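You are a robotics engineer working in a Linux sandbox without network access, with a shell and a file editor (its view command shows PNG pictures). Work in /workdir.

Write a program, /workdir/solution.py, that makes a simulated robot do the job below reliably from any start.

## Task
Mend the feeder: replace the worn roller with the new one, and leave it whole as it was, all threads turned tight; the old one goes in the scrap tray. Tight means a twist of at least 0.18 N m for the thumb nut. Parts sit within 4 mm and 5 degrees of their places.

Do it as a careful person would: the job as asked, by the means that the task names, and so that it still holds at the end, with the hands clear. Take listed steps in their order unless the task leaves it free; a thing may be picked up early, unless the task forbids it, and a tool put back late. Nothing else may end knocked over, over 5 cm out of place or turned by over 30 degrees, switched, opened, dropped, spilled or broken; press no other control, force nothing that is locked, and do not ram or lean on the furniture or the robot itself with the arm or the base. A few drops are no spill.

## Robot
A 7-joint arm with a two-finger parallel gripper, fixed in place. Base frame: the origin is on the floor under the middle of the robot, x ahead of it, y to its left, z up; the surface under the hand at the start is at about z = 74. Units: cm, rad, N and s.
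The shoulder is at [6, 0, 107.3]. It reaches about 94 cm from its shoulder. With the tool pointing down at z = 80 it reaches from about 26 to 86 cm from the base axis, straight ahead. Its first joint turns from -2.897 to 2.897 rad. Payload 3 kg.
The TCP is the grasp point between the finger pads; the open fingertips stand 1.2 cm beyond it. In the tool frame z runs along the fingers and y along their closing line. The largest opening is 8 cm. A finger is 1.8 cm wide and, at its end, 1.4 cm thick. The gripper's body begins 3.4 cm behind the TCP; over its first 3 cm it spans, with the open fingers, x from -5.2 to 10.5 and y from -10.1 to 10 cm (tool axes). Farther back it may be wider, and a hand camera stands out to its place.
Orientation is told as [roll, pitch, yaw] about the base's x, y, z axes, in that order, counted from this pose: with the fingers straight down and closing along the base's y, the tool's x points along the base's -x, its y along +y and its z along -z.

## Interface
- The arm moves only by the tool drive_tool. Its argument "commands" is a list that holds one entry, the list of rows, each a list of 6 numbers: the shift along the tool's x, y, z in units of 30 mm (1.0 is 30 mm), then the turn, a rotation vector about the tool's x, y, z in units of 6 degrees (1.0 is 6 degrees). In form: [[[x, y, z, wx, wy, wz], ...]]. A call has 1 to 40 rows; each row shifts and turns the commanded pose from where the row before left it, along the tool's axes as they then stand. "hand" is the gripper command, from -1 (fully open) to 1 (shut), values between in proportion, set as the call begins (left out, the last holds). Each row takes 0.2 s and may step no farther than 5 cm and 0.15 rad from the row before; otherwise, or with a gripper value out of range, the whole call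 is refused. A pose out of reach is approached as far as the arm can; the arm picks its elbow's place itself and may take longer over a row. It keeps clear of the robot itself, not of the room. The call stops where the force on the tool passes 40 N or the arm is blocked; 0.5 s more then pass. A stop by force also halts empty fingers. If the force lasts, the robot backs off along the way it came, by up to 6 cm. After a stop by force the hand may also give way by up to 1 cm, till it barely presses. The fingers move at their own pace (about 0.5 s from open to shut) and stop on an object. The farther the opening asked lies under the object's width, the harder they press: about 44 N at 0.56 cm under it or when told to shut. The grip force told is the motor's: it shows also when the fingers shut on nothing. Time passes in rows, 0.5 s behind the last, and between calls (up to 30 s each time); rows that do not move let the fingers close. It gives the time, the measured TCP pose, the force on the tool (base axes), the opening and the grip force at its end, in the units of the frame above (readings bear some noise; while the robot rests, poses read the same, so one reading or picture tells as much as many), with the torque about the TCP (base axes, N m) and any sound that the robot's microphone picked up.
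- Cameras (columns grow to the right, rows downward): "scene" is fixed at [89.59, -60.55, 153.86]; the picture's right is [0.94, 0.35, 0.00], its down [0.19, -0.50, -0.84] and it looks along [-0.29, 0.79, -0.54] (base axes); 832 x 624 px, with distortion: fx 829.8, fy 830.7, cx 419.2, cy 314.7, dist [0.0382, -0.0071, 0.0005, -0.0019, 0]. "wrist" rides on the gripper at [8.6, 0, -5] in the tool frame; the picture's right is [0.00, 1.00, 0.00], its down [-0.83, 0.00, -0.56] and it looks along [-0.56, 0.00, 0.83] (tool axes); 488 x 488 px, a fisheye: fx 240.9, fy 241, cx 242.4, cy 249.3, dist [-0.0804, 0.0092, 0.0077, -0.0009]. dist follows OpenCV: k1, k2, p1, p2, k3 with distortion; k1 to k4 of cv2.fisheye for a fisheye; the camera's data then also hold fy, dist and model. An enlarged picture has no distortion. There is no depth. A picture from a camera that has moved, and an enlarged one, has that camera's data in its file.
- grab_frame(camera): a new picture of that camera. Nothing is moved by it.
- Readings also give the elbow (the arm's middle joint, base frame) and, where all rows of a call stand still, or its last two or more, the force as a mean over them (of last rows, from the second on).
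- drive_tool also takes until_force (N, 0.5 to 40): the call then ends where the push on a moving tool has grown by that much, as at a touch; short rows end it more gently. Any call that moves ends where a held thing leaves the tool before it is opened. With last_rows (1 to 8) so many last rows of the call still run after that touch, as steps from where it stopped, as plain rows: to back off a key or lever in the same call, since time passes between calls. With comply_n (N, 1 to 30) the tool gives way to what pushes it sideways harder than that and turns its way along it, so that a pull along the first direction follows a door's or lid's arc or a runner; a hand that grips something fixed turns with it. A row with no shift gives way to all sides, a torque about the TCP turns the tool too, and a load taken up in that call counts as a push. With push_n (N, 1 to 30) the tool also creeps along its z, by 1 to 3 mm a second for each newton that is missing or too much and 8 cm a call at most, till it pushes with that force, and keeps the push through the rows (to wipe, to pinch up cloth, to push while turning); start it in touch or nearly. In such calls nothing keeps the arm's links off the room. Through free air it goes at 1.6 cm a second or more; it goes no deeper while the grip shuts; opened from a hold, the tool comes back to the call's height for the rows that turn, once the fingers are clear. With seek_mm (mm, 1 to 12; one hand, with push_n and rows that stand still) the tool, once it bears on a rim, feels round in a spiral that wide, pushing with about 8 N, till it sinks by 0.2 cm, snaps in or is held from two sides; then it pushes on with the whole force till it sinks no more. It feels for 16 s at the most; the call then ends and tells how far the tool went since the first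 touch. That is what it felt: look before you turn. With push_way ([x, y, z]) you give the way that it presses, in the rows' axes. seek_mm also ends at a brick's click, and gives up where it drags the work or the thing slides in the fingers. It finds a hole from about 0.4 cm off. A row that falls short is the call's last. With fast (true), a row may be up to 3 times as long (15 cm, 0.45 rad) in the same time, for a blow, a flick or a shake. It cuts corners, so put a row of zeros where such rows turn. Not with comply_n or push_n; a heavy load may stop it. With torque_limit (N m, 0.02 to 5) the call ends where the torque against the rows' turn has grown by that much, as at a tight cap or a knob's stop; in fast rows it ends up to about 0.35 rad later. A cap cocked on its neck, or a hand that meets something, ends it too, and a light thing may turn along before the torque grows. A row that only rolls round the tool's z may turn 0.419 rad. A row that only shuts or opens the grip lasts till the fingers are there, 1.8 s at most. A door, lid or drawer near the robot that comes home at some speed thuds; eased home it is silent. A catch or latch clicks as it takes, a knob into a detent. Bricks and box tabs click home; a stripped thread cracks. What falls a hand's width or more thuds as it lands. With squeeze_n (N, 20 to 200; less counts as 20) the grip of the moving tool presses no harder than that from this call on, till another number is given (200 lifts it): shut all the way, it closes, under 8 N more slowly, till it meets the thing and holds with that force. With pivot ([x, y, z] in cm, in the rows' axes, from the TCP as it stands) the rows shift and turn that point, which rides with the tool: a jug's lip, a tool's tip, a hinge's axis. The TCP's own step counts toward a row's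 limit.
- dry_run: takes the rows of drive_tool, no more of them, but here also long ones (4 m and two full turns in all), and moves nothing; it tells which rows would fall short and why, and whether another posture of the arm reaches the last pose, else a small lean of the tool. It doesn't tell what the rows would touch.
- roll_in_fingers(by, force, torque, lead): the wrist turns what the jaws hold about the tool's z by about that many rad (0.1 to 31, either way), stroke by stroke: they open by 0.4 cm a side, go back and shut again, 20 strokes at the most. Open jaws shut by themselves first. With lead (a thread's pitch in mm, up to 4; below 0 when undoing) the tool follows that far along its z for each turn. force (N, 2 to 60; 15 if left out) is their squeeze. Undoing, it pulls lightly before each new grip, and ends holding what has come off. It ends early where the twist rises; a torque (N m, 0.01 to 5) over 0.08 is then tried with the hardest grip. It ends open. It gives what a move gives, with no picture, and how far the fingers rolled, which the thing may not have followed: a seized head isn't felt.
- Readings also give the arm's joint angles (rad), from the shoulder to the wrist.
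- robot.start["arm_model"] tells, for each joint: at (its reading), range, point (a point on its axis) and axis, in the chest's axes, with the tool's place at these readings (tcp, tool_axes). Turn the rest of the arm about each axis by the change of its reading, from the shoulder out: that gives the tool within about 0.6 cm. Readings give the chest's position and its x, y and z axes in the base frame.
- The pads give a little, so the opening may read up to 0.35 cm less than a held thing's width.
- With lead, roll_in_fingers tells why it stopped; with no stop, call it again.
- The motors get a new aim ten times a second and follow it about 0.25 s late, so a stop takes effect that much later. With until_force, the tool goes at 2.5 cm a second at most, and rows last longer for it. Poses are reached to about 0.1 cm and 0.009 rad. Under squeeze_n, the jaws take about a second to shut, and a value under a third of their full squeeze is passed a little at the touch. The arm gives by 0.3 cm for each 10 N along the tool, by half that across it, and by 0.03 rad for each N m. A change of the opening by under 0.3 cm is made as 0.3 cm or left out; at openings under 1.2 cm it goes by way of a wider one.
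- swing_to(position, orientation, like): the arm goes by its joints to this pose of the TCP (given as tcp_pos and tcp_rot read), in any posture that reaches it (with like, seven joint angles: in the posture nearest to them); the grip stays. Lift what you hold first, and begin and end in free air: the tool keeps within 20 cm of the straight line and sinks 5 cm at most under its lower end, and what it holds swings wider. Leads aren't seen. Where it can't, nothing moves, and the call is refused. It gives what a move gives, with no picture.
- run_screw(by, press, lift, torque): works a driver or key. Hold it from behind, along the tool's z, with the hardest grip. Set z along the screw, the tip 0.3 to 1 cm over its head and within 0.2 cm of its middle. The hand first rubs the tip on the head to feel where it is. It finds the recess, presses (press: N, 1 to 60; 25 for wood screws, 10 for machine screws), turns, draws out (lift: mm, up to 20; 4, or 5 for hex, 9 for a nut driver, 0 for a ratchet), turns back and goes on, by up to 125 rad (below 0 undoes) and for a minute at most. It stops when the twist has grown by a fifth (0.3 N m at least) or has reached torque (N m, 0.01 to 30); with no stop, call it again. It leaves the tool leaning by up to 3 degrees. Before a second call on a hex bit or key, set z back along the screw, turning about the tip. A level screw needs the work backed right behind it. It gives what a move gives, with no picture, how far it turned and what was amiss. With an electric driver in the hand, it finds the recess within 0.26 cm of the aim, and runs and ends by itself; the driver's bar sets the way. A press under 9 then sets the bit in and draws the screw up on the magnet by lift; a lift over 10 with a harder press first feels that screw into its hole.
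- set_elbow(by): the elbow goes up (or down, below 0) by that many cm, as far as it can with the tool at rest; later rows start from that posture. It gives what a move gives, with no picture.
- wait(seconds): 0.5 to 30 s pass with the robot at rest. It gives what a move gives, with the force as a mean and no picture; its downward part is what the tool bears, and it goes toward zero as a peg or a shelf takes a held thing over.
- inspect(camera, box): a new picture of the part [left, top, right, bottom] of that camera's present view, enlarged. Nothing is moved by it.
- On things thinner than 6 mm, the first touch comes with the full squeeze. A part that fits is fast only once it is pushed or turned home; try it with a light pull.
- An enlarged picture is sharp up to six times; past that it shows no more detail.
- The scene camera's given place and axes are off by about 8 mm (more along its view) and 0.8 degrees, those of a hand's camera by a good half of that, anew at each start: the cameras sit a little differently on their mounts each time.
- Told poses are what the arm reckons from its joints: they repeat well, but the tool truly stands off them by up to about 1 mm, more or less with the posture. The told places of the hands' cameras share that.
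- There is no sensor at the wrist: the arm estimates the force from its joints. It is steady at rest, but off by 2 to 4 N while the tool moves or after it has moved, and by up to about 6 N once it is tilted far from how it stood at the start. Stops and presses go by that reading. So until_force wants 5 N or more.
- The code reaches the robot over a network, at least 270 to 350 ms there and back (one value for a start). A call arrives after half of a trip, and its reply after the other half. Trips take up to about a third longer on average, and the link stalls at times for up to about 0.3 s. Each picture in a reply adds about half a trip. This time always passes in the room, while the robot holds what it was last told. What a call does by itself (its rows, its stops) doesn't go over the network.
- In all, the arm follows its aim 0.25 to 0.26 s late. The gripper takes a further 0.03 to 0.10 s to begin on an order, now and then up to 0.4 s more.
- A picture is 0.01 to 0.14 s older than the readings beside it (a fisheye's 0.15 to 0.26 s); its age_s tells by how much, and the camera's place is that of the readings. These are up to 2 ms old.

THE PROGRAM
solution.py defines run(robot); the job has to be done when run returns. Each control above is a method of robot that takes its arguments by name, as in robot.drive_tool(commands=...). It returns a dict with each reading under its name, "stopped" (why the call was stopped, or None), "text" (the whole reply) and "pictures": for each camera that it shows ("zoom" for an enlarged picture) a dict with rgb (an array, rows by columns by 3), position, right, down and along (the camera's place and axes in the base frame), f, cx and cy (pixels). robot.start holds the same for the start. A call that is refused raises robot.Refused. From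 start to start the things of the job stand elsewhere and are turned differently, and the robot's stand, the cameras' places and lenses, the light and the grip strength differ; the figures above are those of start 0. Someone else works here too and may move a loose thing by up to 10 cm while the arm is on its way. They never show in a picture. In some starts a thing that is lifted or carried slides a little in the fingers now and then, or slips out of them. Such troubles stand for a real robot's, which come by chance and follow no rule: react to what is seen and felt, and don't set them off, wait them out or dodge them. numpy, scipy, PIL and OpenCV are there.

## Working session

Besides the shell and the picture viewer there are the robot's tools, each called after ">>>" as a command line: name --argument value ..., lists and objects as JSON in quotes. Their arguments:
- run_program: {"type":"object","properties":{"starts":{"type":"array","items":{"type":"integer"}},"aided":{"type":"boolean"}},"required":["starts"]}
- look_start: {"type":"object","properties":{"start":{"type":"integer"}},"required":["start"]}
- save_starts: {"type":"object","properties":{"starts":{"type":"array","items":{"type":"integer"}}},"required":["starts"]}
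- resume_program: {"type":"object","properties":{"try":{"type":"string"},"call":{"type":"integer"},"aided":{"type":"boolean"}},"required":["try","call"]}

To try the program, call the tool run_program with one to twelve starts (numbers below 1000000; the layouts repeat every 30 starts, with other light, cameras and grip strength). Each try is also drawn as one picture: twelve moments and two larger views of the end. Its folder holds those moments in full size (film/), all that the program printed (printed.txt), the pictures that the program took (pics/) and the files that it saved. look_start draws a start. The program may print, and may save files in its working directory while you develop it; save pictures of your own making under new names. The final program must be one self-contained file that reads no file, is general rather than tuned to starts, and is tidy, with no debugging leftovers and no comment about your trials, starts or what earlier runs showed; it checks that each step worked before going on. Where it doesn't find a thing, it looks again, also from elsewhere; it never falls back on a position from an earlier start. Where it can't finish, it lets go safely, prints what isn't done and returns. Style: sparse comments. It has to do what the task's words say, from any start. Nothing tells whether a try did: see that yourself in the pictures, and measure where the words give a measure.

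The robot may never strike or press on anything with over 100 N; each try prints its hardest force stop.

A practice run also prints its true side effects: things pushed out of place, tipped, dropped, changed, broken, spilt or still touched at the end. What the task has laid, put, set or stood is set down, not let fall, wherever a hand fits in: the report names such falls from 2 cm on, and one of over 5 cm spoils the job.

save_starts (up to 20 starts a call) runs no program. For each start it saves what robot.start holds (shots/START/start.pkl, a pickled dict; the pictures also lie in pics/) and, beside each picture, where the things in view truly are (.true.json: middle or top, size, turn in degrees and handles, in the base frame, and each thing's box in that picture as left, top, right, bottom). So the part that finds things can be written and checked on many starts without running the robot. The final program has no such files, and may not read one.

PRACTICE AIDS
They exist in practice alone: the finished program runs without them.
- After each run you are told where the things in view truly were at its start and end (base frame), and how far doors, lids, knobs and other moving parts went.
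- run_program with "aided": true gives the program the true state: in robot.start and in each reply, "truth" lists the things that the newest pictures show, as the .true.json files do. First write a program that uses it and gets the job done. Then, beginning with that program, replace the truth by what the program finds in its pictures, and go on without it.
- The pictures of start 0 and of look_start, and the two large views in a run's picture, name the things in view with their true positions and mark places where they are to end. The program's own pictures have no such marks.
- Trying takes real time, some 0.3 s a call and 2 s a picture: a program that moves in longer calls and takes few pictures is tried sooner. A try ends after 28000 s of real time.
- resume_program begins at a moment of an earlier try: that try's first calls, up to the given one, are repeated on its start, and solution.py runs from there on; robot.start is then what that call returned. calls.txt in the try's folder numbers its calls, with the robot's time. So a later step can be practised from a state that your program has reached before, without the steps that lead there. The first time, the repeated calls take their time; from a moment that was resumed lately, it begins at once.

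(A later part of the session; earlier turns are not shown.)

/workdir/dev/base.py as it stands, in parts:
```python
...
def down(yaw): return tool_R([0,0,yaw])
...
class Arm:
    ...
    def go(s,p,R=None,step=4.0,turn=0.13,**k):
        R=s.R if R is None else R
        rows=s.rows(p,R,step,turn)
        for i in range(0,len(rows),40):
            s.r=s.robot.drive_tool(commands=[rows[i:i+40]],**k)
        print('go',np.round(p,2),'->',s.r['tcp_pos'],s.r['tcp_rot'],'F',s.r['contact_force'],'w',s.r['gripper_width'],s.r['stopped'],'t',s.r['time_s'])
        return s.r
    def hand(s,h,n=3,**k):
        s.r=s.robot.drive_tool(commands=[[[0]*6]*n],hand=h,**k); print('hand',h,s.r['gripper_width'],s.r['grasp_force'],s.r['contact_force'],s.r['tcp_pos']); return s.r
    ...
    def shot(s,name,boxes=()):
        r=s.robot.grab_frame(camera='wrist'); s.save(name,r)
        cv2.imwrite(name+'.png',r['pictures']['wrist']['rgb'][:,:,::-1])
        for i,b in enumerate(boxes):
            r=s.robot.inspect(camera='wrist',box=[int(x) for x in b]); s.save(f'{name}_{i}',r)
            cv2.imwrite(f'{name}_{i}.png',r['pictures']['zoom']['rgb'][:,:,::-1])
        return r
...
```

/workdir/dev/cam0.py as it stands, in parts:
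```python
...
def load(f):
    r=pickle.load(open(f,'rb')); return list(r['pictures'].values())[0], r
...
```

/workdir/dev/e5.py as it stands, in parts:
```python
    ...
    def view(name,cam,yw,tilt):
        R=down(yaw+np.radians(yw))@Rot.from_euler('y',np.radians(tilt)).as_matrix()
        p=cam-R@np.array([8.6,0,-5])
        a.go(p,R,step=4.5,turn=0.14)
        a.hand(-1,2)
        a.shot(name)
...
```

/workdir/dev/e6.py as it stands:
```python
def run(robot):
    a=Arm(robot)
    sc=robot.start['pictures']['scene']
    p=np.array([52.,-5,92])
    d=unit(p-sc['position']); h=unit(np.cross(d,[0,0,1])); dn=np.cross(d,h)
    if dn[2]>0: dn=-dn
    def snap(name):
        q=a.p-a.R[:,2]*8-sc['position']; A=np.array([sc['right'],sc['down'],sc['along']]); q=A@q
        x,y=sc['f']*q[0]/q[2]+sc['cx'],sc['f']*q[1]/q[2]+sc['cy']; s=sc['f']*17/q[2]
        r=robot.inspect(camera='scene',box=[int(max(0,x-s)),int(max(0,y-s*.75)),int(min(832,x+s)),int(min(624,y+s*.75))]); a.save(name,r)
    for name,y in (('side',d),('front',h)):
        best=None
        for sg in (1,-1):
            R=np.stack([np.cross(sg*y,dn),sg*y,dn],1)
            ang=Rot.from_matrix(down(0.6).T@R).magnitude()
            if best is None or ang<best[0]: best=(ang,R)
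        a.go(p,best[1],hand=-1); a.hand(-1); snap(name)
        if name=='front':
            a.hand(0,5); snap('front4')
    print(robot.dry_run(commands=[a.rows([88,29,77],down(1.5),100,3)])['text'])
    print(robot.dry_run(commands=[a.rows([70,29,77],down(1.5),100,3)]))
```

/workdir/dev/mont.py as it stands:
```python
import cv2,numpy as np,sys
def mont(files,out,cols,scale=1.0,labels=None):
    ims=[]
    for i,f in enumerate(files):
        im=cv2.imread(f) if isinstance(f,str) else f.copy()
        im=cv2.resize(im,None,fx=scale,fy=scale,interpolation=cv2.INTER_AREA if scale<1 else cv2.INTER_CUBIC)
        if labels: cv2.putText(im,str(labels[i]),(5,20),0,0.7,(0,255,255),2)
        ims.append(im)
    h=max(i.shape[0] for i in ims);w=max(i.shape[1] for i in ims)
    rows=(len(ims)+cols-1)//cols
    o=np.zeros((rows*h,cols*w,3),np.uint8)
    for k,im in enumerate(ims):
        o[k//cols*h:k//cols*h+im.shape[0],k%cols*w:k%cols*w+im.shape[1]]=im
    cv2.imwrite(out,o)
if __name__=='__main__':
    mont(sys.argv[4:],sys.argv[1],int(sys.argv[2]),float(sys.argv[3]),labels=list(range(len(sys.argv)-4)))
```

```bash
mkdir -p /workdir/src; cd /workdir; cat > src/1_geometry.py <<'E'
"""Replace the worn roller of the webbing feeder. Units: cm, rad, N. Poses are 4 x 4 matrices."""
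from itertools import product

import cv2
import numpy as np
from scipy.spatial import ConvexHull
from scipy.spatial.transform import Rotation

BENCH = 74.0
UP = np.array([0.0, 0.0, 1.0])
rad = np.radians
norm = np.linalg.norm
inv = np.linalg.inv


# ---------------------------------------------------------------- geometry

def pose(shift=(0, 0, 0), turn=(0, 0, 0)):
    T = np.eye(4)
    T[:3, :3] = Rotation.from_rotvec(np.asarray(turn, float)).as_matrix()
    T[:3, 3] = shift
    return T


def on_bench(x, y, yaw=0.0, height=0.0):
    return pose((x, y, BENCH + height), (0, 0, yaw))


def carry(T, points):
    return np.asarray(points, float) @ T[:3, :3].T + T[:3, 3]


def shifted(T, shift):
    return pose(shift) @ T


def raised(T, height):
    return shifted(T, UP * height)


def unit(v):
    return np.asarray(v, float) / (norm(v) + 1e-12)


def wrap(angle):
    return (angle + np.pi) % (2 * np.pi) - np.pi


def heading(T):
    return np.arctan2(T[1, 0], T[0, 0])


def turn_of(T):
    return Rotation.from_matrix(T[:3, :3]).as_rotvec()


def gap(A, B):
    return norm(A[:3, 3] - B[:3, 3])


def grid(*axes):
    return np.stack(np.meshgrid(*axes, indexing="ij"), -1).reshape(-1, len(axes))


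def span(reach, step):
    n = int(round(reach / step))
    return np.arange(-n, n + 1) * step


def box(x, y, z, bevel=0.0):
    corners = np.array(list(product(x, y, z)), float)
    if not bevel:
        return corners
    signs = np.sign(corners - corners.mean(0))
    ways = np.array([unit(w) for w in product((0, 0.5, 1), repeat=3) if max(w) == 1])
    return ((corners - signs * bevel)[:, None] + signs[:, None] * ways * bevel).reshape(-1, 3)


def rod(axis, ends, radius, at=(0, 0), sides=32):
    a = np.arange(sides) * 2 * np.pi / sides
    ring = np.c_[at[0] + radius * np.cos(a), at[1] + radius * np.sin(a)]
    return np.vstack([np.insert(ring, axis, end, 1) for end in ends])


class Part:
    """A convex solid or a flat mark; its outline is matched in pictures with the given weight."""

    def __init__(self, corners, colour=None, weight=1.0):
        self.corners = np.unique(np.round(corners, 5), axis=0)
        self.colour = colour
        self.weight = weight if colour else 0.0
        self.middle = self.corners.mean(0)
        self.solid = np.ptp(self.corners, axis=0).min() > 1e-3
        solid = self.corners if self.solid else np.vstack([self.corners, self.middle + 0.01])
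        self.planes = np.unique(ConvexHull(solid).equations.round(5), axis=0)

    def entry(self, eye, rays):
        """How far along each ray the part begins (inf for a miss)."""
        slope = rays @ self.planes[:, :3].T
        slope[np.abs(slope) < 1e-9] = 1e-9
        t = -(self.planes[:, :3] @ eye + self.planes[:, 3]) / slope
        near = np.where(slope < 0, t, -np.inf).max(1)
        far = np.where(slope > 0, t, np.inf).min(1)
        return np.where((near < far) & (near > 0), near, np.inf)

    def distance(self, points):
        return (points @ self.planes[:, :3].T + self.planes[:, 3]).max(-1)

    def outline(self, eye, spacing):
        """Points and tangents of the outline seen from eye, spacing rad apart."""
        rays = self.corners - eye
        ahead = unit((rays / norm(rays, axis=1, keepdims=True)).mean(0))
        side = unit(np.cross(ahead, np.eye(3)[np.abs(ahead).argmin()]))
        flat = rays @ np.c_[side, np.cross(ahead, side)] / np.maximum(rays @ ahead, 0.05)[:, None]
        ring = self.corners[cv2.convexHull(flat.astype(np.float32) * 100, returnPoints=False)[:, 0]]
        steps = np.roll(ring, -1, 0) - ring
        sight = ring + steps / 2 - eye
        angles = norm(np.cross(steps, sight), axis=1) / (sight ** 2).sum(1) + 1e-9
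        ends = np.cumsum(angles)
        marks = np.arange(spacing / 2, ends[-1], spacing)
        k = np.searchsorted(ends, marks)
        points = ring[k] + steps[k] * (1 - (ends[k] - marks) / angles[k])[:, None]
        return points, steps[k] / norm(steps[k], axis=1, keepdims=True)

    def skin(self, step):
        """Points that cover the surface."""
        points = [self.corners]
        hull = ConvexHull(self.corners)
        for a, b, c in self.corners[hull.simplices]:
            n = int(max(norm(a - b), norm(b - c), norm(c - a)) / step) + 1
            mix = grid(np.arange(n + 1), np.arange(n + 1))
            mix = mix[mix.sum(1) <= n] / n
            points.append(a + mix @ np.array([b - a, c - a]))
        points = np.vstack(points)
        return points[np.unique(np.round(points / (0.7 * step)), axis=0, return_index=True)[1]]


def distance_to(parts, T, points):
    local = carry(inv(T), points)
    return np.min([part.distance(local) for part in parts if part.solid], axis=0)


E
cat > src/2_models.py <<'E'
# ---------------------------------------------------------------- the things, each in its own frame

STUD_X = 8.8
STUD_TOP = 9.5
SEATS = {
    "roller": pose((0, 0, 4.5)),
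    "bar": pose((0, 0, 7.6)),
    "nut": pose((STUD_X, 0, 9.2)),
}


def cheek(sx, sy):
    profile = [(0.6, 1.0), (3.1, 1.0), (1.9, 6.8), (0.9, 6.8), (0.6, 6.0)]
    return Part([(sx * x, sy * y, z) for x in (3.5, 4.9) for y, z in profile], "green", 0.3)


def roller_parts(colour):
    return [
        Part(rod(0, (-3.3, 3.3), 2.0), colour),
        Part(rod(0, (-5.8, 6.8), 0.5, sides=16), "steel", 0.5),
        Part(rod(0, (5.6, 6.4), 1.6), "brass", 0.5),
    ]


def hand_parts(width):
    parts = [
        Part(np.vstack([box((-2.0, 2.0), (-10.1, 10.1), (-3.7,)), box((-2.9, 2.9), (-10.1, 10.1), (-11,))])),
        Part(box((-5.2, -2.9), (-2.1, 2.1), (-8.7, -4.8))),
        Part([(x, y, z) for x, z in ((9.3, -4.9), (11.0, -7.1), (9.0, -8.6), (7.4, -6.3)) for y in (-1.4, 1.4)]),
        Part(box((-4.6, 4.6), (-9, 9), (-22, -11))),
    ]
    for s in (-1, 1):
        y = s * (width / 2 + np.array([0.0, 1.4, 1.0, 2.7]))
        parts.append(Part(box((-0.9, 0.9), y[:2], (-0.9, 1.0))))
        parts.append(Part(np.vstack([box((-1.0, 1.0), (y[2], y[1]), (-0.9,)), box((-1.1, 1.1), y[2:], (-2.7, -3.7))])))
    return parts


MODELS = {
    "feeder": [
        Part(box((-10, 10), (-4.2, 9.8), (0, 1.0), 0.15), "green"),
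        Part(box((-4.7, 4.7), (4.5, 8.9), (1.0, 6.0), 0.7), "dark", 0.5),
        Part(box((-4.0, 4.0), (5.35, 8.05), (6.02,)), "white", 2.0),
        Part(box((4.7, 6.8), (5.0, 9.1), (1.0, 6.8), 0.3), "green", 0.5),
        Part(rod(0, (5.6, 6.4), 1.7, (3.3, 4.5)), "brass", 0.2),
        *[Part(box((10 * s, 12.2 * s), (-1.1, 1.1), (0, 0.4)), "green", 0.5) for s in (-1, 1)],
        *[Part(rod(2, (1.0, 6.9), 1.0, (STUD_X * s, 0)), "steel", 0.3) for s in (-1, 1)],
        *[Part(rod(2, (6.9, STUD_TOP), 0.4, (STUD_X * s, 0), 12)) for s in (-1, 1)],
        *[cheek(sx, sy) for sx in (-1, 1) for sy in (-1, 1)],
    ],
    "bar": [
        Part(box((-10.4, 10.4), (-1.6, 1.6), (-0.7, 0.7)), "steel"),
        Part(box((-3.5, 3.5), (-0.9, 0.9), (0.4, 2.5), 0.3), "dark"),
        *[Part(rod(2, (0.7,), 0.48, (STUD_X * s, 0)), "hole") for s in (-1, 1)],
    ],
    "nut": [
        Part(rod(2, (-0.9, 0.9), 1.57), "brass"),
        Part(rod(2, (0.9,), 0.42), "hole"),
    ],
    "new roller": roller_parts("orange"),
    "worn roller": roller_parts("dark"),
    "tray": [
        Part(box((-9, 9), (-6, 6), (0, 3.5), 0.3), "red"),
    ],
    "cradle": [
        Part(box((-7.5, 7.5), (-3, 3), (0, 0.8)), "wood"),
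        *[Part(box((3.6 * s, 5.0 * s), (-1.5, 1.5), (0.8, 3.6)), "wood", 0.3) for s in (-1, 1)],
    ],
    "board": [
        Part([(x, y, z) for x in (-21, 21) for y, z in ((0, 0), (13.4, 26.5), (13.7, 26.3), (0.3, 0))], "paper"),
    ],
}


E
cat > src/3_vision.py <<'E'
# ---------------------------------------------------------------- vision

def ramp(x, zero, one):
    return np.clip((x - zero) / (one - zero), 0, 1)


def likeness(rgb, colour):
    """How well colours, scaled so that the bench is (1, 1, 1), suit a material."""
    hsv = cv2.cvtColor(np.ascontiguousarray(rgb, np.float32), cv2.COLOR_RGB2HSV)
    h, s, v = (hsv[..., 0] + 60) % 360 - 60, hsv[..., 1], hsv[..., 2]
    if colour == "green":
        return ramp(h, 90, 115) * ramp(h, 205, 180) * ramp(s, 0.07, 0.15) * ramp(v, 0.08, 0.15)
    if colour == "red":
        return ramp(h, -22, -12) * ramp(h, 14, 8) * ramp(s, 0.3, 0.45) * ramp(v, 0.15, 0.25)
    if colour == "orange":
        return ramp(h, 10, 15) * ramp(h, 33, 28) * ramp(s, 0.52, 0.66) * ramp(v, 0.3, 0.5)
    if colour == "brass":
        return ramp(h, 28, 35) * ramp(h, 75, 62) * ramp(s + ramp(h, 40, 48) / 4, 0.48, 0.6) * ramp(v, 0.1, 0.2)
    if colour == "wood":
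        return ramp(h, 22, 27) * ramp(h, 42, 37) * ramp(s, 0.25, 0.35) * ramp(s, 0.72, 0.6)
    if colour == "paper":
        return ramp(h, 5, 20) * ramp(h, 85, 65) * ramp(s, 0.04, 0.08) * ramp(s, 0.33, 0.25) * ramp(v, 0.45, 0.7)
    if colour == "dark":
        return ramp(v, 1.05, 0.45) * ramp(s * v, 0.16, 0.09) * ramp(v, 0.02, 0.06)
    if colour == "hole":
        return ramp(v, 1.8, 0.0)
    if colour == "white":
        return ramp(v, 0.6, 1.4) * ramp(s, 0.25, 0.12)
    if colour == "steel":
        return ramp(s, 0.4, 0.2)
    return ramp(s, 0.16, 0.09) * ramp(v, 0.3, 0.45) * ramp(v, 1.7, 1.45)


class View:
    """A picture with its camera; mount is the error of the camera's told place."""

    def __init__(self, picture, mount=None, cover=()):
        self.lens = picture
        self.fisheye = picture.get("model") == "fisheye"
        self.told = np.eye(4)
        self.told[:3] = np.c_[picture["right"], picture["down"], picture["along"], picture["position"]]
        self.told[:3, :3] = Rotation.from_matrix(self.told[:3, :3]).as_matrix()
        self.mount = np.eye(4) if mount is None else mount
        self.cover = list(cover)
        rgb = cv2.GaussianBlur(picture["rgb"].astype(np.float32), (0, 0), 0.6)
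        self.rows, self.columns = rgb.shape[:2]
        ground = rgb[:300:3, ::3] if self.fisheye else rgb[self.rows // 3::4, ::4]
        ground = ground.reshape(-1, 3)
        top = ground.max(1)
        grey = ground[(top > 45) & (top < 240) & (ground.min(1) > 0.7 * top)]
        self.rgb = rgb / (np.median(grey, 0) if len(grey) > 50 else 128)
        self.maps = {}

    @property
    def camera(self):
        return self.told @ self.mount

    def map(self, colour):
        if colour not in self.maps:
            self.maps[colour] = likeness(self.rgb, colour)
        return self.maps[colour]

    def project(self, points, mount=None):
        q = carry(inv(self.camera if mount is None else self.told @ mount), points)
        x, y, z = q[..., 0], q[..., 1], q[..., 2]
        k = self.lens.get("dist", np.zeros(5))
        if self.fisheye:
            r = np.hypot(x, y) + 1e-9
            a = np.minimum(np.arctan2(r, z), 1.5)
            a2 = a * a
            scale = a * (1 + a2 * (k[0] + a2 * (k[1] + a2 * (k[2] + a2 * k[3])))) / r
            x, y = x * scale, y * scale
        else:
            z = np.maximum(z, 0.8 * np.hypot(x, y) + 1e-6)
            x, y = x / z, y / z
            r2 = x * x + y * y
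            scale = 1 + r2 * (k[0] + r2 * (k[1] + r2 * k[4]))
            x, y = (x * scale + 2 * k[2] * x * y + k[3] * (r2 + 2 * x * x),
                    y * scale + 2 * k[3] * x * y + k[2] * (r2 + 2 * y * y))
        lens = self.lens
        return np.stack([lens["f"] * x + lens["cx"], lens.get("fy", lens["f"]) * y + lens["cy"]], -1)

    def inside(self, pixels):
        x, y = pixels[..., 0], pixels[..., 1]
        ok = (x > 3) & (y > 3) & (x < self.columns - 4) & (y < self.rows - 4)
        if self.fisheye:
            ok &= np.hypot(x - self.lens["cx"], y - self.lens["cy"]) < self.columns / 2 - 8
        return ok

    def read(self, image, pixels):
        pixels = pixels.astype(np.float32)
        return cv2.remap(image, pixels[..., 0], pixels[..., 1], cv2.INTER_LINEAR)

    def hidden(self, points, things=(), own=None):
        eye = self.camera[:3, 3]
        out = np.zeros(len(points), bool)
        for parts, T in [*self.cover, *things]:
            local_eye = carry(inv(T), eye)
            rays = carry(inv(T), points) - local_eye
            limit = 1 - 0.06 / norm(rays, axis=1)
            for part in parts:
                if part.solid and part is not own:
                    out |= part.entry(local_eye, rays) < limit
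        return out

    def sees(self, points, things=()):
        return self.inside(self.project(points)) & ~self.hidden(points, things)


def match_edges(view, parts, T, reach, others):
    """Pair points of the model's outlines with the likeliest edge within reach pixels."""
    eye = carry(inv(T), view.camera[:3, 3])
    steps = span(reach + 3, 0.5)
    found = []
    for part in parts:
        if not part.weight:
            continue
        points, tangents = part.outline(eye, 3.0 / view.lens["f"])
        world = carry(T, points)
        seen = view.inside(view.project(world)) & ~view.hidden(world, [(parts, T), *others], part)
        if not seen.any():
            continue
        points, tangents, world = points[seen], tangents[seen], world[seen]
        pixels = view.project(world)
        along = view.project(carry(T, points + 0.01 * tangents)) - pixels
        along /= norm(along, axis=1, keepdims=True) + 1e-12
        normals = along[:, ::-1] * [1, -1]
        inward = view.project(carry(T, points + 0.01 * (part.middle - points))) - pixels
        normals *= -np.sign((normals * inward).sum(1, keepdims=True))
        line = pixels[:, None] + normals[:, None] * steps[:, None]
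        rgb = sum(view.read(view.rgb, line + k * along[:, None]) for k in (-1, 0, 1)) / 3
        change = rgb[:, 7:-5] - rgb[:, 5:-7]
        tint = change - change.mean(2, keepdims=True)
        strength = np.sqrt((change ** 2).mean(2) + 6 * (tint ** 2).mean(2))
        suits = likeness(rgb, part.colour)
        within, beyond = suits[:, 2:-10], suits[:, 10:-2]
        fitting = within * (1 - (0.5 if part.colour == "steel" else 0.9) * beyond)
        peak = (strength >= np.roll(strength, 1, 1)) & (strength > np.roll(strength, -1, 1))
        peak[:, [0, -1]] = False
        score = peak * fitting * strength / (strength + 0.08) * np.exp(-(steps[6:-6] / reach) ** 2)
        k = np.clip(score.argmax(1), 1, score.shape[1] - 2)
        i = np.arange(len(k))
        a, b, c = strength[i, k - 1], strength[i, k], strength[i, k + 1]
        offset = steps[6:-6][k] + 0.25 * np.clip((a - c) / np.minimum(a - 2 * b + c, -1e-9), -1, 1)
        trust = (score[i, k] > 0.03) * ramp(b, 0.015, 0.08) * ramp(fitting[i, k], 0.0, 0.4)
        found.append((points, pixels + normals * offset[:, None], normals, trust, np.full(len(k), part.weight)))
    return [np.concatenate(column) for column in zip(*found)]


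def fit(views, parts, guess, sway, reaches=(8, 5, 3, 2, 2), others=(), calibrate=False):
    """Refine a pose on the edges in the views; sway says how far it may stray along and about its own axes.

    Returns the pose and the share of the outline that was found in place."""
    sway = np.r_[sway, [0.5] * 3 + [0.012] * 3] if calibrate else np.asarray(sway, float)
    mount = views[0].mount
    x = np.zeros(len(sway))
    if calibrate:
        x[6:] = np.r_[mount[:3, 3], turn_of(mount)]
    share = 0.0

    def errors(x):
        T = guess @ pose(x[:3], x[3:6])
        lens = pose(x[6:9], x[9:]) if calibrate else None
        return np.concatenate([((view.project(carry(T, m[0]), lens) - m[1]) * m[2]).sum(1) for view, m in pairs])

    for reach in reaches:
        T = guess @ pose(x[:3], x[3:6])
        pairs = [(view, match_edges(view, parts, T, reach, others)) for view in views]
        pairs = [pair for pair in pairs if pair[1]]
        if not pairs:
            return T, 0.0
        trust, weight = (np.concatenate([m[k] for _, m in pairs]) for k in (3, 4))
        for _ in range(4):
            e = errors(x)
            J = np.stack([(errors(x + d) - e) / 1e-4 for d in np.eye(len(x)) * 1e-4], 1)
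            w = trust * weight / (1 + (e / (0.3 * reach)) ** 2) ** 2
            x -= np.linalg.solve(J.T @ (J * w[:, None]) + np.diag(sway ** -2), J.T @ (w * e) + x / sway ** 2)
        if calibrate:
            mount[:] = pose(x[6:9], x[9:])
        share = (weight * (trust > 0.3) * (np.abs(errors(x)) < 1.0)).sum() / weight.sum()
    return guess @ pose(x[:3], x[3:6]), share


E
cat > dev/lib.py <<'E'
import glob,pickle,sys,os,re,time
for f in sorted(glob.glob('/workdir/src/*.py')): exec(compile(open(f).read(),f,'exec'))
sys.path.insert(0,'/workdir/dev')
from mont import mont
CAM=np.eye(4); CAM[:3]=np.c_[[0,1,0],[-0.8269,0,-0.5622],[-0.5622,0,0.8269],[8.55,0,-5.0]]
def ldview(f,mount=None,width=8.0):
    r=pickle.load(open(f,'rb')); p=list(r['pictures'].values())[0]
    v=View(p,mount); v.truth={t['name']:t for t in r.get('truth',[]) if 'centre' in t}
    if 'wrist' in r['pictures']: v.cover=[(hand_parts(width+0.0)[:1]+hand_parts(width)[4:],v.told@inv(CAM))]
    return v
def true_feeder(t):
    c=np.array(t['centre'][:2]); y=rad(t['yaw']); Rm=np.array([[np.cos(y),np.sin(y)],[-np.sin(y),np.cos(y)]])
    q=np.round(Rm@c*2)/2; c2=Rm.T@q
    assert norm(c2-c)<0.1,(c,c2)
    return on_bench(*c2,y)
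def placed(parts,T):
    return [Part(carry(T,p.corners),p.colour,p.weight) for p in parts]
def draw(view,things,scale=3,crop=None,matches=False):
    im=cv2.resize(view.lens['rgb'][:,:,::-1],None,fx=scale,fy=scale,interpolation=cv2.INTER_CUBIC)
    for parts,T in things:
        eye=carry(inv(T),view.camera[:3,3])
        for p in parts:
            pts,_=p.outline(eye,2.0/view.lens['f'])
            if not len(pts): continue
            w=carry(T,pts); ok=~view.hidden(w,things,p)
            for x,y in view.project(w[ok]): cv2.circle(im,(int((x+.5)*scale*16-8),int((y+.5)*scale*16-8)),12,(255,0,255),-1,cv2.LINE_AA,4)
    if crop is not None: im=im[int(crop[1]*scale):int(crop[3]*scale),int(crop[0]*scale):int(crop[2]*scale)]
    return im
def whole():
    return MODELS['feeder']+placed(MODELS['bar'],SEATS['bar'])+placed(MODELS['nut'],SEATS['nut'])+placed(MODELS['worn roller'],SEATS['roller'])
E
cat > dev/t1.py <<'E'
exec(open('/workdir/dev/lib.py').read())
W=whole()
for d in sorted(glob.glob('runs/009_*')):
    m=np.eye(4); vs=[ldview(f'{d}/{n}.pkl',m) for n in ('o1','c1','c4','c3','c2','c5')]
    F=true_feeder(vs[0].truth['pressure bar']); t=time.time()
    T,s=fit(vs,W,F,[1,1,0.01,1e-4,1e-4,0.1],(10,7,5,3,2,2),calibrate=True)
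    E=inv(F)@T; print(d[-8:],E[:3,3].round(3),np.degrees(turn_of(E)).round(2),round(s,2),m[:3,3].round(2),np.degrees(turn_of(m)).round(2),round(time.time()-t,1))
mont([draw(v,[(W,T)],2,(60,50,430,360)) for v in vs[1:5]],'dev/m.png',2)
E
python3 dev/t1.py
```

```text
9_start1 [0.119 0.05  0.001] [-0.   -0.    0.02] 0.45 [ 0.25 -0.04 -0.17] [0.2  0.03 0.14] 1.0
_start10 [-0.111  0.34   0.002] [ 0.    0.   -0.28] 0.28 [-0.54  0.29  0.87] [0.91 0.61 0.78] 1.0
_start11 [-0.148 -0.047 -0.001] [-0.    0.    0.67] 0.33 [-0.06  0.15  0.28] [ 0.31  0.11 -0.29] 1.0
_start14 [0.088 0.06  0.002] [-0.   -0.   -0.06] 0.39 [-0.22  0.21  0.07] [ 0.38 -0.15 -0.34] 1.1
_start16 [-0.141  0.129  0.001] [ 0.   -0.   -0.93] 0.35 [-0.29  0.2   1.11] [ 0.19 -0.32  0.58] 1.1
9_start2 [-0.029 -0.1    0.004] [ 0.   -0.   -0.32] 0.38 [-0.39  0.15  1.51] [0.66 0.27 0.41] 1.0
_start21 [-0.065  0.084  0.001] [-0.   -0.   -0.13] 0.41 [ 0.31 -0.38  0.31] [-0.95 -0.24  0.39] 1.0
_start23 [-0.004  0.296 -0.003] [ 0.    0.   -1.57] 0.34 [-0.06  0.52 -0.07] [ 1.46 -0.29  1.59] 1.0
_start25 [-0.198 -0.113  0.002] [0.   0.   0.61] 0.33 [-0.03  0.36  0.03] [ 1.   -0.14 -0.27] 1.0
_start28 [-0.041  0.086  0.001] [-0.    0.   -0.08] 0.42 [ 0.2  -0.41  0.11] [-0.45 -0.09 -0.18] 1.0
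9_start3 [-0.224 -0.133 -0.   ] [-0.   -0.   -0.92] 0.27 [0.29 0.21 0.73] [1.15 0.32 0.99] 1.0
9_start9 [-0.091  0.059  0.001] [ 0.   -0.    0.28] 0.33 [ 0.16 -0.38  0.88] [-1.29  0.01 -0.56] 1.0
```

View /workdir/dev/m.png

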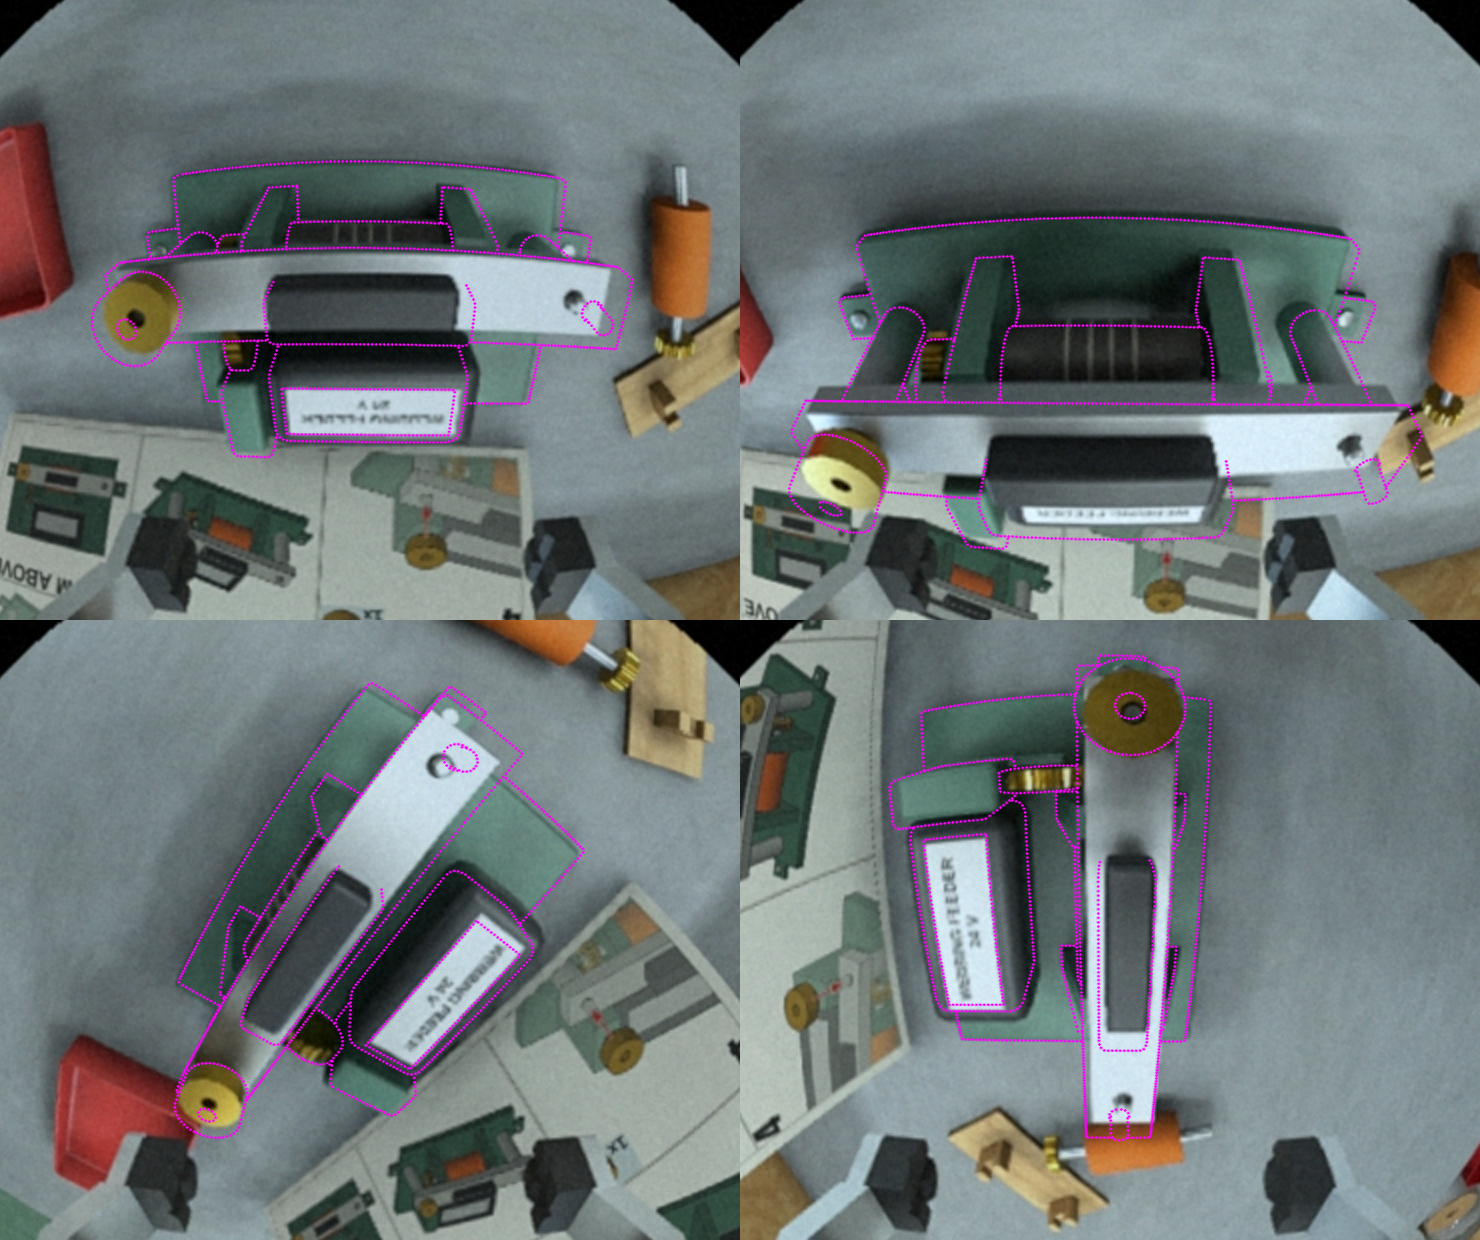

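```bash
cd /workdir; cat > dev/t2.py <<'E'
exec(open('/workdir/dev/lib.py').read())
W=whole()
K=placed(MODELS['bar'],SEATS['bar'])+placed(MODELS['nut'],SEATS['nut'])
out={}
for d in sorted(glob.glob('runs/009_*')):
    m=np.eye(4); vs=[ldview(f'{d}/{n}.pkl',m) for n in ('o1','c1','c4','c3','c2','c5')]
    F=true_feeder(vs[0].truth['pressure bar']); t=time.time()
    T,s=fit(vs,K,F,[.003,.003,0.003,1e-4,1e-4,1e-4],(14,10,7,5,3,2,2),calibrate=True)
    E=inv(F)@T; print(d[-8:],E[:3,3].round(3),np.degrees(turn_of(E)).round(2),round(s,2),m[:3,3].round(2),np.degrees(turn_of(m)).round(2),round(time.time()-t,1))
mont([draw(v,[(W,T)],2,(60,50,430,360)) for v in vs[1:5]],'dev/m.png',2)
E
python3 dev/t2.py
```

```text
9_start1 [0.002 0.002 0.   ] [-0.  0. -0.] 0.67 [ 0.23 -0.07 -0.23] [0.23 0.28 0.19] 0.3
_start10 [0.001 0.003 0.   ] [-0.  0.  0.] 0.58 [-0.62 -0.24  0.37] [-0.18  0.39  0.36] 0.3
_start11 [ 0.002 -0.001  0.   ] [ 0.  0. -0.] 0.66 [-0.09 -0.04 -0.28] [-0.61  0.02  0.22] 0.3
_start14 [0.001 0.002 0.   ] [-0.  0. -0.] 0.62 [-0.26  0.16  0.04] [ 0.37  0.15 -0.37] 0.3
_start16 [ 0.    -0.003  0.   ] [ 0.  0. -0.] 0.62 [-0.55  0.38 -0.06] [-0.42  0.37  0.04] 0.3
9_start2 [ 0.001 -0.005  0.   ] [0. 0. 0.] 0.63 [-0.56  0.06  1.6 ] [0.09 0.62 0.21] 0.3
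_start21 [0.    0.004 0.   ] [-0.  0. -0.] 0.62 [ 0.43 -0.44  0.21] [-0.97 -0.41  0.27] 0.3
_start23 [-0.     0.005  0.   ] [-0.  0. -0.] 0.66 [ 0.03 -0.04 -1.32] [-0.08 -0.06  0.41] 0.3
_start25 [ 0.    -0.003  0.   ] [0. 0. 0.] 0.5 [-0.21  0.09 -0.33] [-0.37  0.05  0.36] 0.3
_start28 [-0.     0.003  0.   ] [-0. -0. -0.] 0.56 [ 0.29 -0.46 -0.05] [-0.41 -0.1  -0.24] 0.3
9_start3 [-0.    -0.004  0.   ] [0. 0. 0.] 0.66 [ 0.48 -0.01 -0.01] [-0.09  0.3   0.1 ] 0.3
9_start9 [-0.    -0.003  0.   ] [ 0. -0.  0.] 0.55 [-0.14  0.46 -0.34] [-0.33  0.44  0.27] 0.3
```

View /workdir/dev/m.png

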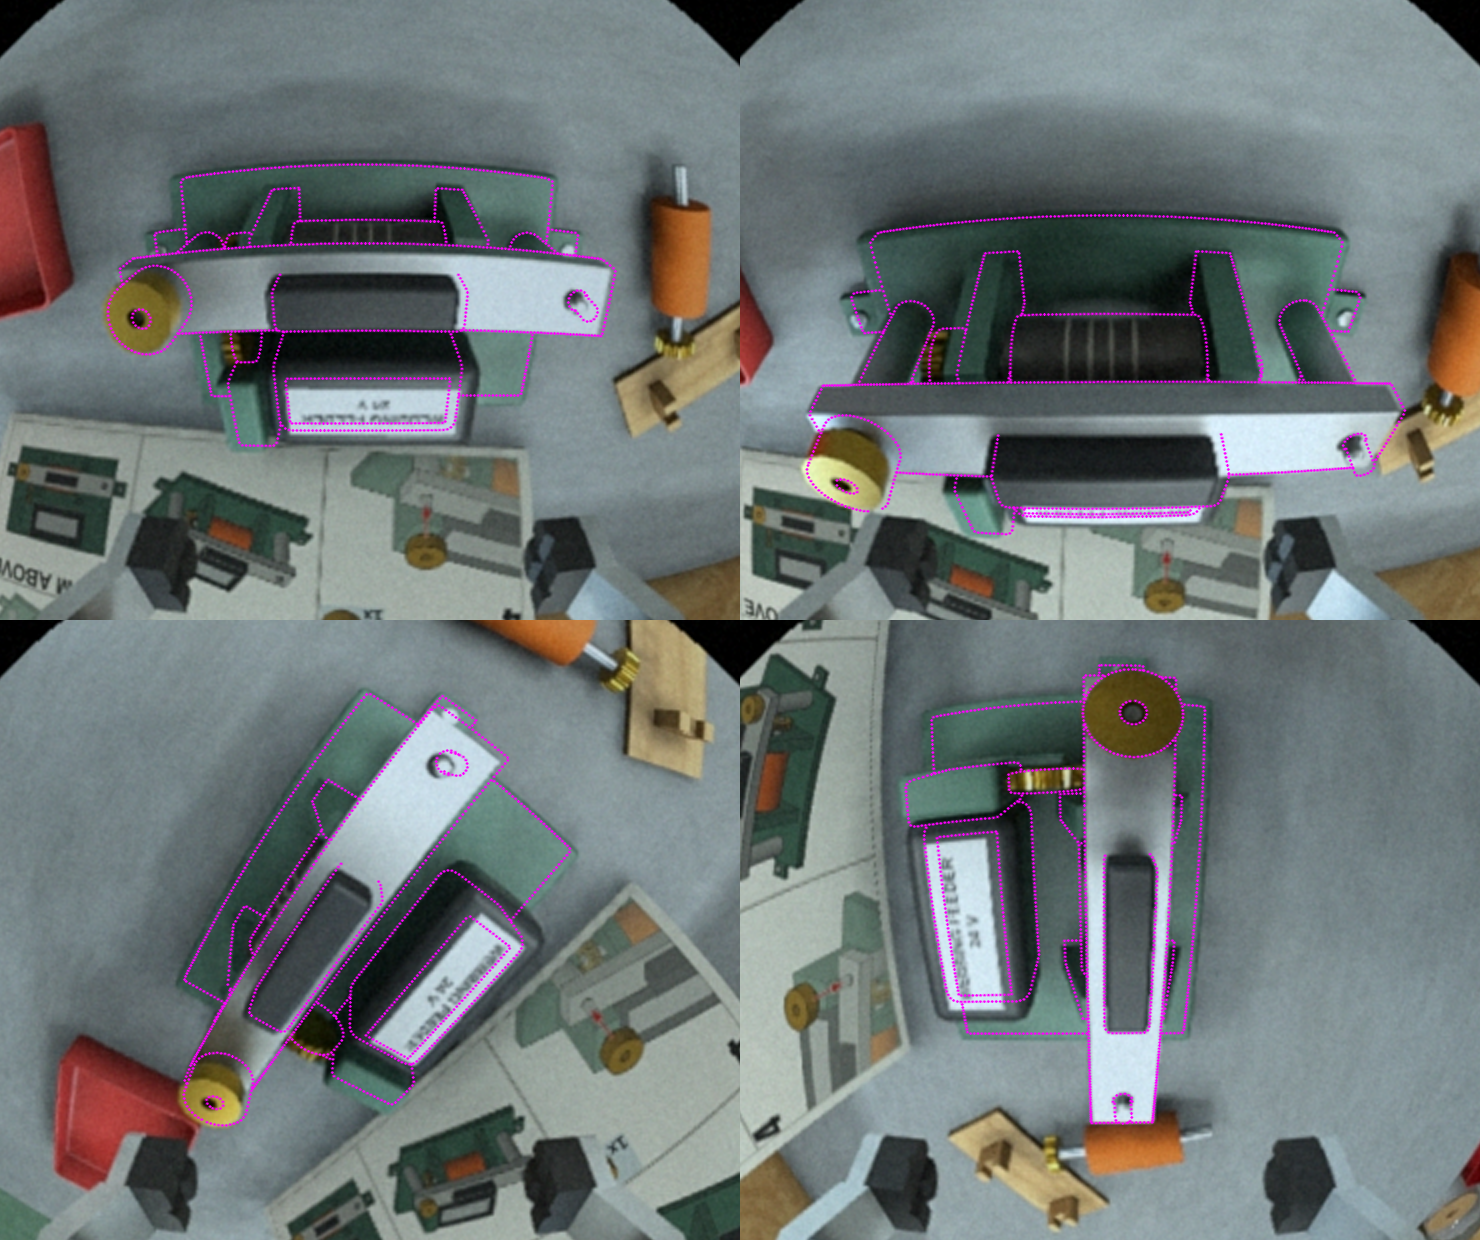

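```bash
cd /workdir; cat > dev/dims.py <<'E'
exec(open('/workdir/dev/lib.py').read())
def fit_dims(groups,W,fixed,reaches,free_cam=True,names=None):
    # groups: list of [views, T, mount, sway]
    n=len(W)
    for reach in reaches:
        N=6*n+12*len(groups); H=np.zeros((N,N)); g=np.zeros(N); cnt=np.zeros(n); tot=np.zeros(n)
        for gi,G in enumerate(groups):
            vs,T,m,sway=G[:4]; oth=G[4] if len(G)>4 else []
            for v in vs:
                for k,p in enumerate(W):
                    if not p.weight: continue
                    rest=[Part.__new__(Part) for q in W]
                    for a,q in zip(rest,W): a.__dict__.update(q.__dict__); a.weight=0
                    rest[k]=p
                    mm=match_edges(v,rest,T,reach,oth)
                    if not mm: continue
                    c=(p.corners.max(0)+p.corners.min(0))/2; h=np.maximum(np.ptp(p.corners,axis=0)/2,1e-3)
                    def err(x):
                        P=mm[0]+x[:3]+(mm[0]-c)/h*x[3:6]
                        return ((v.project(carry(T@pose(x[6:9],x[9:12]),P),m@pose(x[12:15],x[15:18]))-mm[1])*mm[2]).sum(1)
                    e=err(np.zeros(18)); J=np.stack([(err(d)-e)/1e-4 for d in np.eye(18)*1e-4],1)
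                    w=mm[3]*p.weight/(1+(e/(0.35*reach))**2)**2
                    ix=np.r_[6*k:6*k+6,6*n+12*gi:6*n+12*gi+12]
                    H[np.ix_(ix,ix)]+=J.T@(J*w[:,None]); g[ix]+=J.T@(w*e); cnt[k]+=((mm[3]>.3)&(abs(e)<1)).sum(); tot[k]+=len(e)
        pr=np.concatenate([[1e-4]*6 if k in fixed else [0.05]*3+[0.05 if W[k].solid or a<2 else 1e-5 for a in range(3)] for k in range(n)]+[np.r_[G[3],[0.5]*3+[0.01]*3] if free_cam else np.r_[G[3],[1e-5]*6] for G in groups])
        x=-np.linalg.solve(H+np.diag(pr**-2),g)
        for k,p in enumerate(W):
            c=(p.corners.max(0)+p.corners.min(0))/2; h=np.maximum(np.ptp(p.corners,axis=0)/2,1e-3); d=x[6*k:6*k+6]
            W[k]=Part(p.corners+d[:3]+((p.corners-c)/h*d[3:] ),p.colour,p.weight)
        for gi,G in enumerate(groups):
            d=x[6*n+12*gi:][:12]; G[1]=G[1]@pose(d[:3],d[3:6]); G[2][:]=G[2]@pose(d[6:9],d[9:])
    for k,p in enumerate(W):
        if p.weight: print(k,p.colour,np.c_[p.corners.min(0),p.corners.max(0)].round(2).tolist(),int(tot[k]),round(cnt[k]/max(tot[k],1),2))
E
cat > dev/t3.py <<'E'
exec(open('/workdir/dev/dims.py').read())
W=whole()
K=placed(MODELS['bar'],SEATS['bar'])+placed(MODELS['nut'],SEATS['nut'])
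groups=[]
for d in sorted(glob.glob('runs/009_*')):
    m=np.eye(4); vs=[ldview(f'{d}/{n}.pkl',m) for n in ('o1','c1','c4','c3','c2','c5')]
    F=true_feeder(vs[0].truth['pressure bar'])
    T,s=fit(vs,K,F,[.003,.003,0.003,1e-4,1e-4,1e-4],(14,10,7,5,3,2,2),calibrate=True)
    groups.append([vs,F,m,[1e-4]*6])
nb=len(MODELS['feeder'])
fit_dims(groups,W,[nb],(9,8,7,6,5,4,3,3,2,2,2))
for G in groups: print(G[2][:3,3].round(2),np.degrees(turn_of(G[2])).round(2))
mont([draw(v,[(W,F)],2,(60,50,430,360)) for v in vs[1:5]],'dev/m.png',2)
E
python3 dev/t3.py
```

```text
0 green [[-10.46, 10.52], [-4.53, 10.44], [0.15, 1.16]] 8131 0.77
1 dark [[-5.85, 5.03], [4.57, 10.0], [1.14, 5.74]] 5169 0.44
2 white [[-4.73, 3.84], [5.82, 8.68], [6.27, 6.27]] 4673 0.81
3 green [[4.94, 7.23], [5.05, 9.47], [0.83, 6.97]] 2337 0.4
4 brass [[5.87, 6.55], [1.61, 5.07], [2.86, 6.46]] 1197 0.52
5 green [[-12.67, -10.0], [-1.24, 1.15], [0.07, 0.6]] 744 0.73
6 green [[10.0, 12.81], [-1.23, 1.2], [0.04, 0.49]] 827 0.68
7 steel [[-9.88, -7.71], [-1.08, 1.05], [1.15, 6.9]] 803 0.81
8 steel [[7.63, 9.95], [-1.14, 1.03], [1.26, 6.9]] 759 0.46
11 green [[-5.01, -3.66], [-3.38, -0.54], [1.13, 6.85]] 1403 0.13
12 green [[-5.09, -3.71], [0.63, 3.36], [1.17, 6.86]] 584 0.37
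13 green [[3.6, 5.32], [-2.97, -0.54], [0.94, 6.62]] 661 0.15
14 green [[3.75, 5.03], [0.59, 3.41], [1.0, 6.78]] 311 0.34
15 steel [[-10.4, 10.4], [-1.6, 1.6], [6.9, 8.3]] 10888 0.74
16 dark [[-3.42, 3.55], [-0.88, 0.87], [8.31, 10.09]] 5316 0.65
17 hole [[-9.26, -8.29], [-0.48, 0.45], [8.31, 8.31]] 464 0.76
18 hole [[8.32, 9.28], [-0.48, 0.48], [8.3, 8.3]] 1 1.0
19 brass [[7.35, 10.44], [-1.56, 1.56], [8.87, 10.1]] 2943 0.65
20 hole [[8.49, 9.27], [-0.39, 0.39], [10.1, 10.1]] 654 0.74
21 dark [[-3.77, 3.82], [-2.01, 1.96], [2.88, 6.43]] 1775 0.11
22 steel [[-5.92, 6.8], [-0.45, 0.55], [4.01, 5.11]] 40 0.48
23 brass [[5.84, 6.64], [-1.53, 1.58], [3.02, 5.99]] 329 0.65
[ 0.24 -0.03 -0.18] [0.32 0.18 0.16]
[-0.61 -0.2   0.5 ] [-0.06  0.35  0.36]
[-0.09 -0.03 -0.42] [-0.57  0.06  0.18]
[-0.27  0.2   0.07] [ 0.44  0.07 -0.35]
[-0.47  0.37 -0.17] [-0.4   0.1   0.12]
[-0.52  0.03  1.51] [0.01 0.48 0.23]
[ 0.46 -0.43  0.24] [-0.9  -0.48  0.23]
[ 0.02  0.02 -1.3 ] [ 0.07 -0.01  0.38]
[-0.13  0.04 -0.47] [-0.47 -0.11  0.38]
[ 0.31 -0.4   0.03] [-0.22 -0.18 -0.28]
[ 0.49 -0.04 -0.09] [-0.16  0.28  0.15]
[-0.14  0.37 -0.5 ] [-0.58  0.55  0.2 ]
```

View /workdir/dev/m.png

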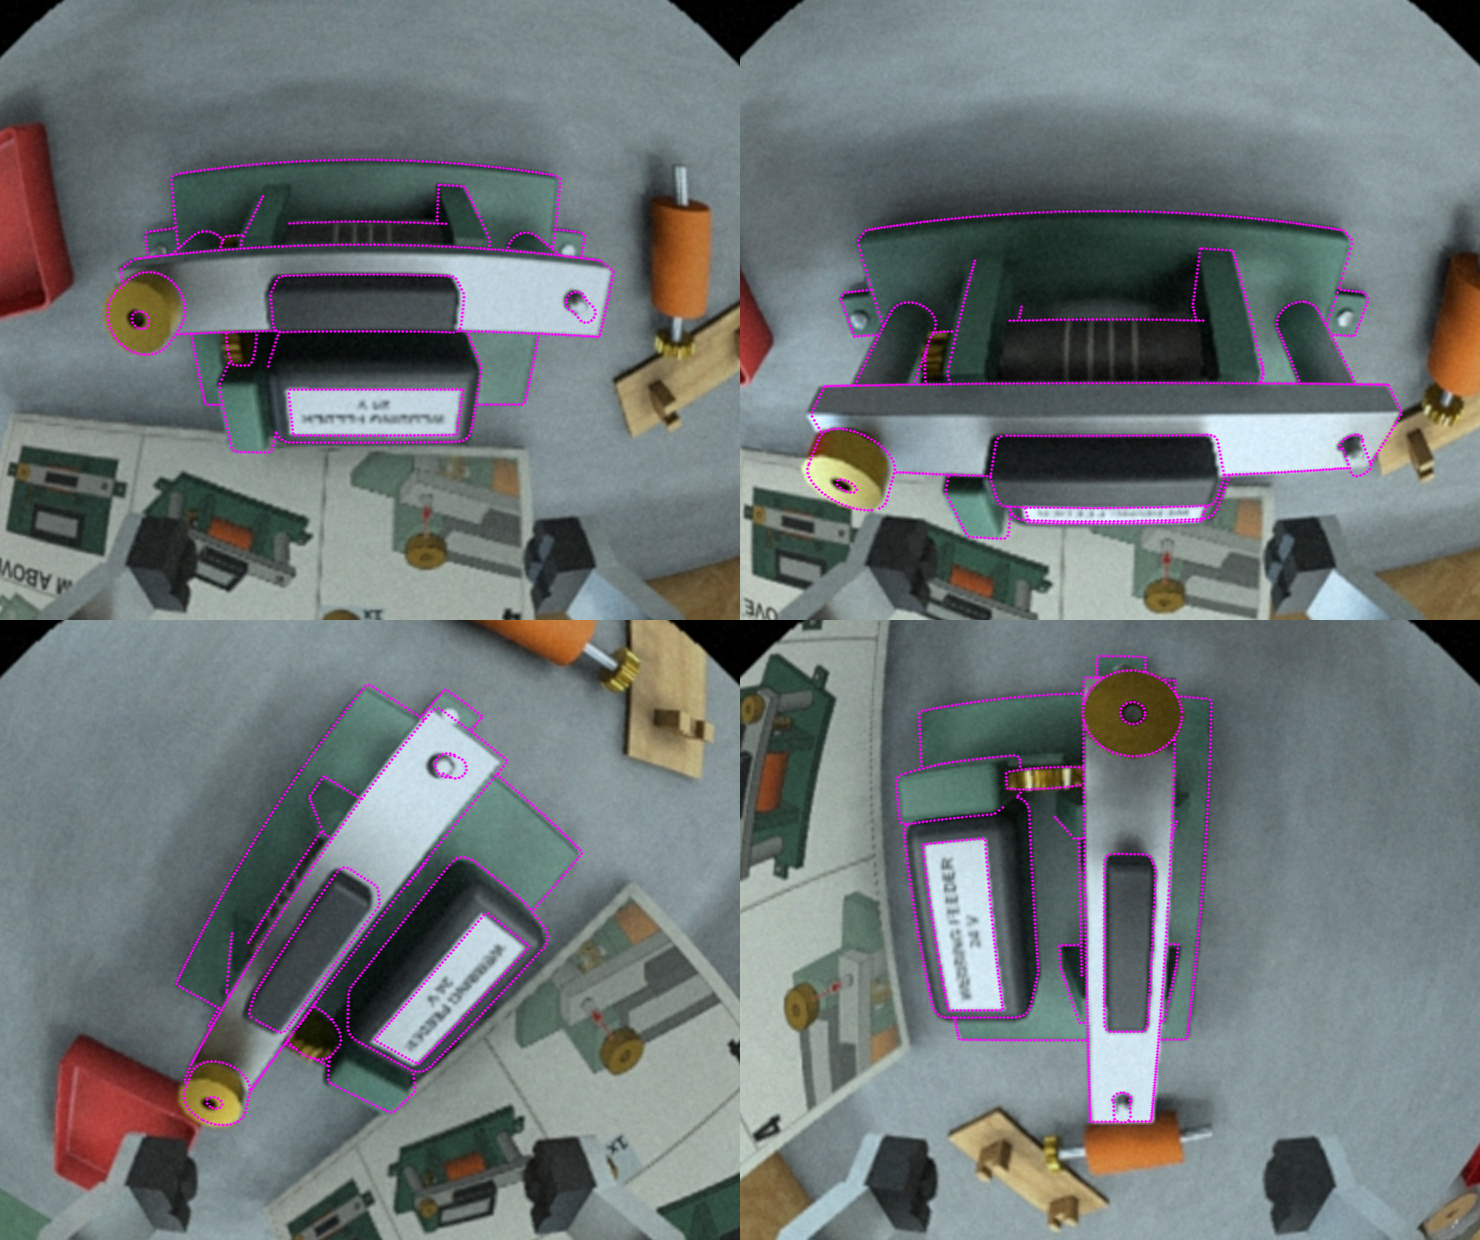

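```bash
cd /workdir; tail -1 runs/007_start15/calls.txt; cat > dev/e7.py <<'E'
def run(robot):
    a=Arm(robot)
    yaw=-np.pi/2
    u=np.array([np.cos(yaw),np.sin(yaw),0]); v=np.array([-u[1],u[0],0]); z=np.array([0,0,1.])
    O=np.array([71.5,-5,0])
    P=lambda a_,b_,c_: O+a_*u+b_*v+c_*z
    def view(name,cam,yw,tilt,boxes=()):
        R=down(yaw+np.radians(yw))@Rot.from_euler('y',np.radians(tilt)).as_matrix()
        p=cam-R@np.array([8.6,0,-5])
        if p[2]<92: a.go(np.r_[a.p[:2],95]); a.go(np.r_[p[:2],95],R)
        a.go(p,R,step=3,turn=0.14)
        a.hand(-1,2)
        a.shot(name,boxes)
    view('k1',P(0,-7,96),90,0)
    view('k2',P(8,0,96),180,0)
    view('k3',P(8.8,-12,88),90,-15,[[200,230,290,320]])
    view('k4',P(-8.8,-12,88),90,-15,[[200,230,290,320]])
    view('k5',P(26,-14,82),180,-10,[[200,230,290,320]])
    view('k6',P(-13,-18,90),90,0,[[140,100,340,300]])
    view('k7',P(-4,-12,90),170,0,[[140,100,340,300]])
    view('k8',P(-24,-6,95),90,0,[[140,100,340,300]])
    view('k9',P(26,-2,100),90,0)
    view('k10',P(4,-26,90),90,0)
E
(echo "print=lambda *a,**k:None"; cat dev/base.py dev/e7.py) > solution.py
```

```text
90 318.4 s inspect
```

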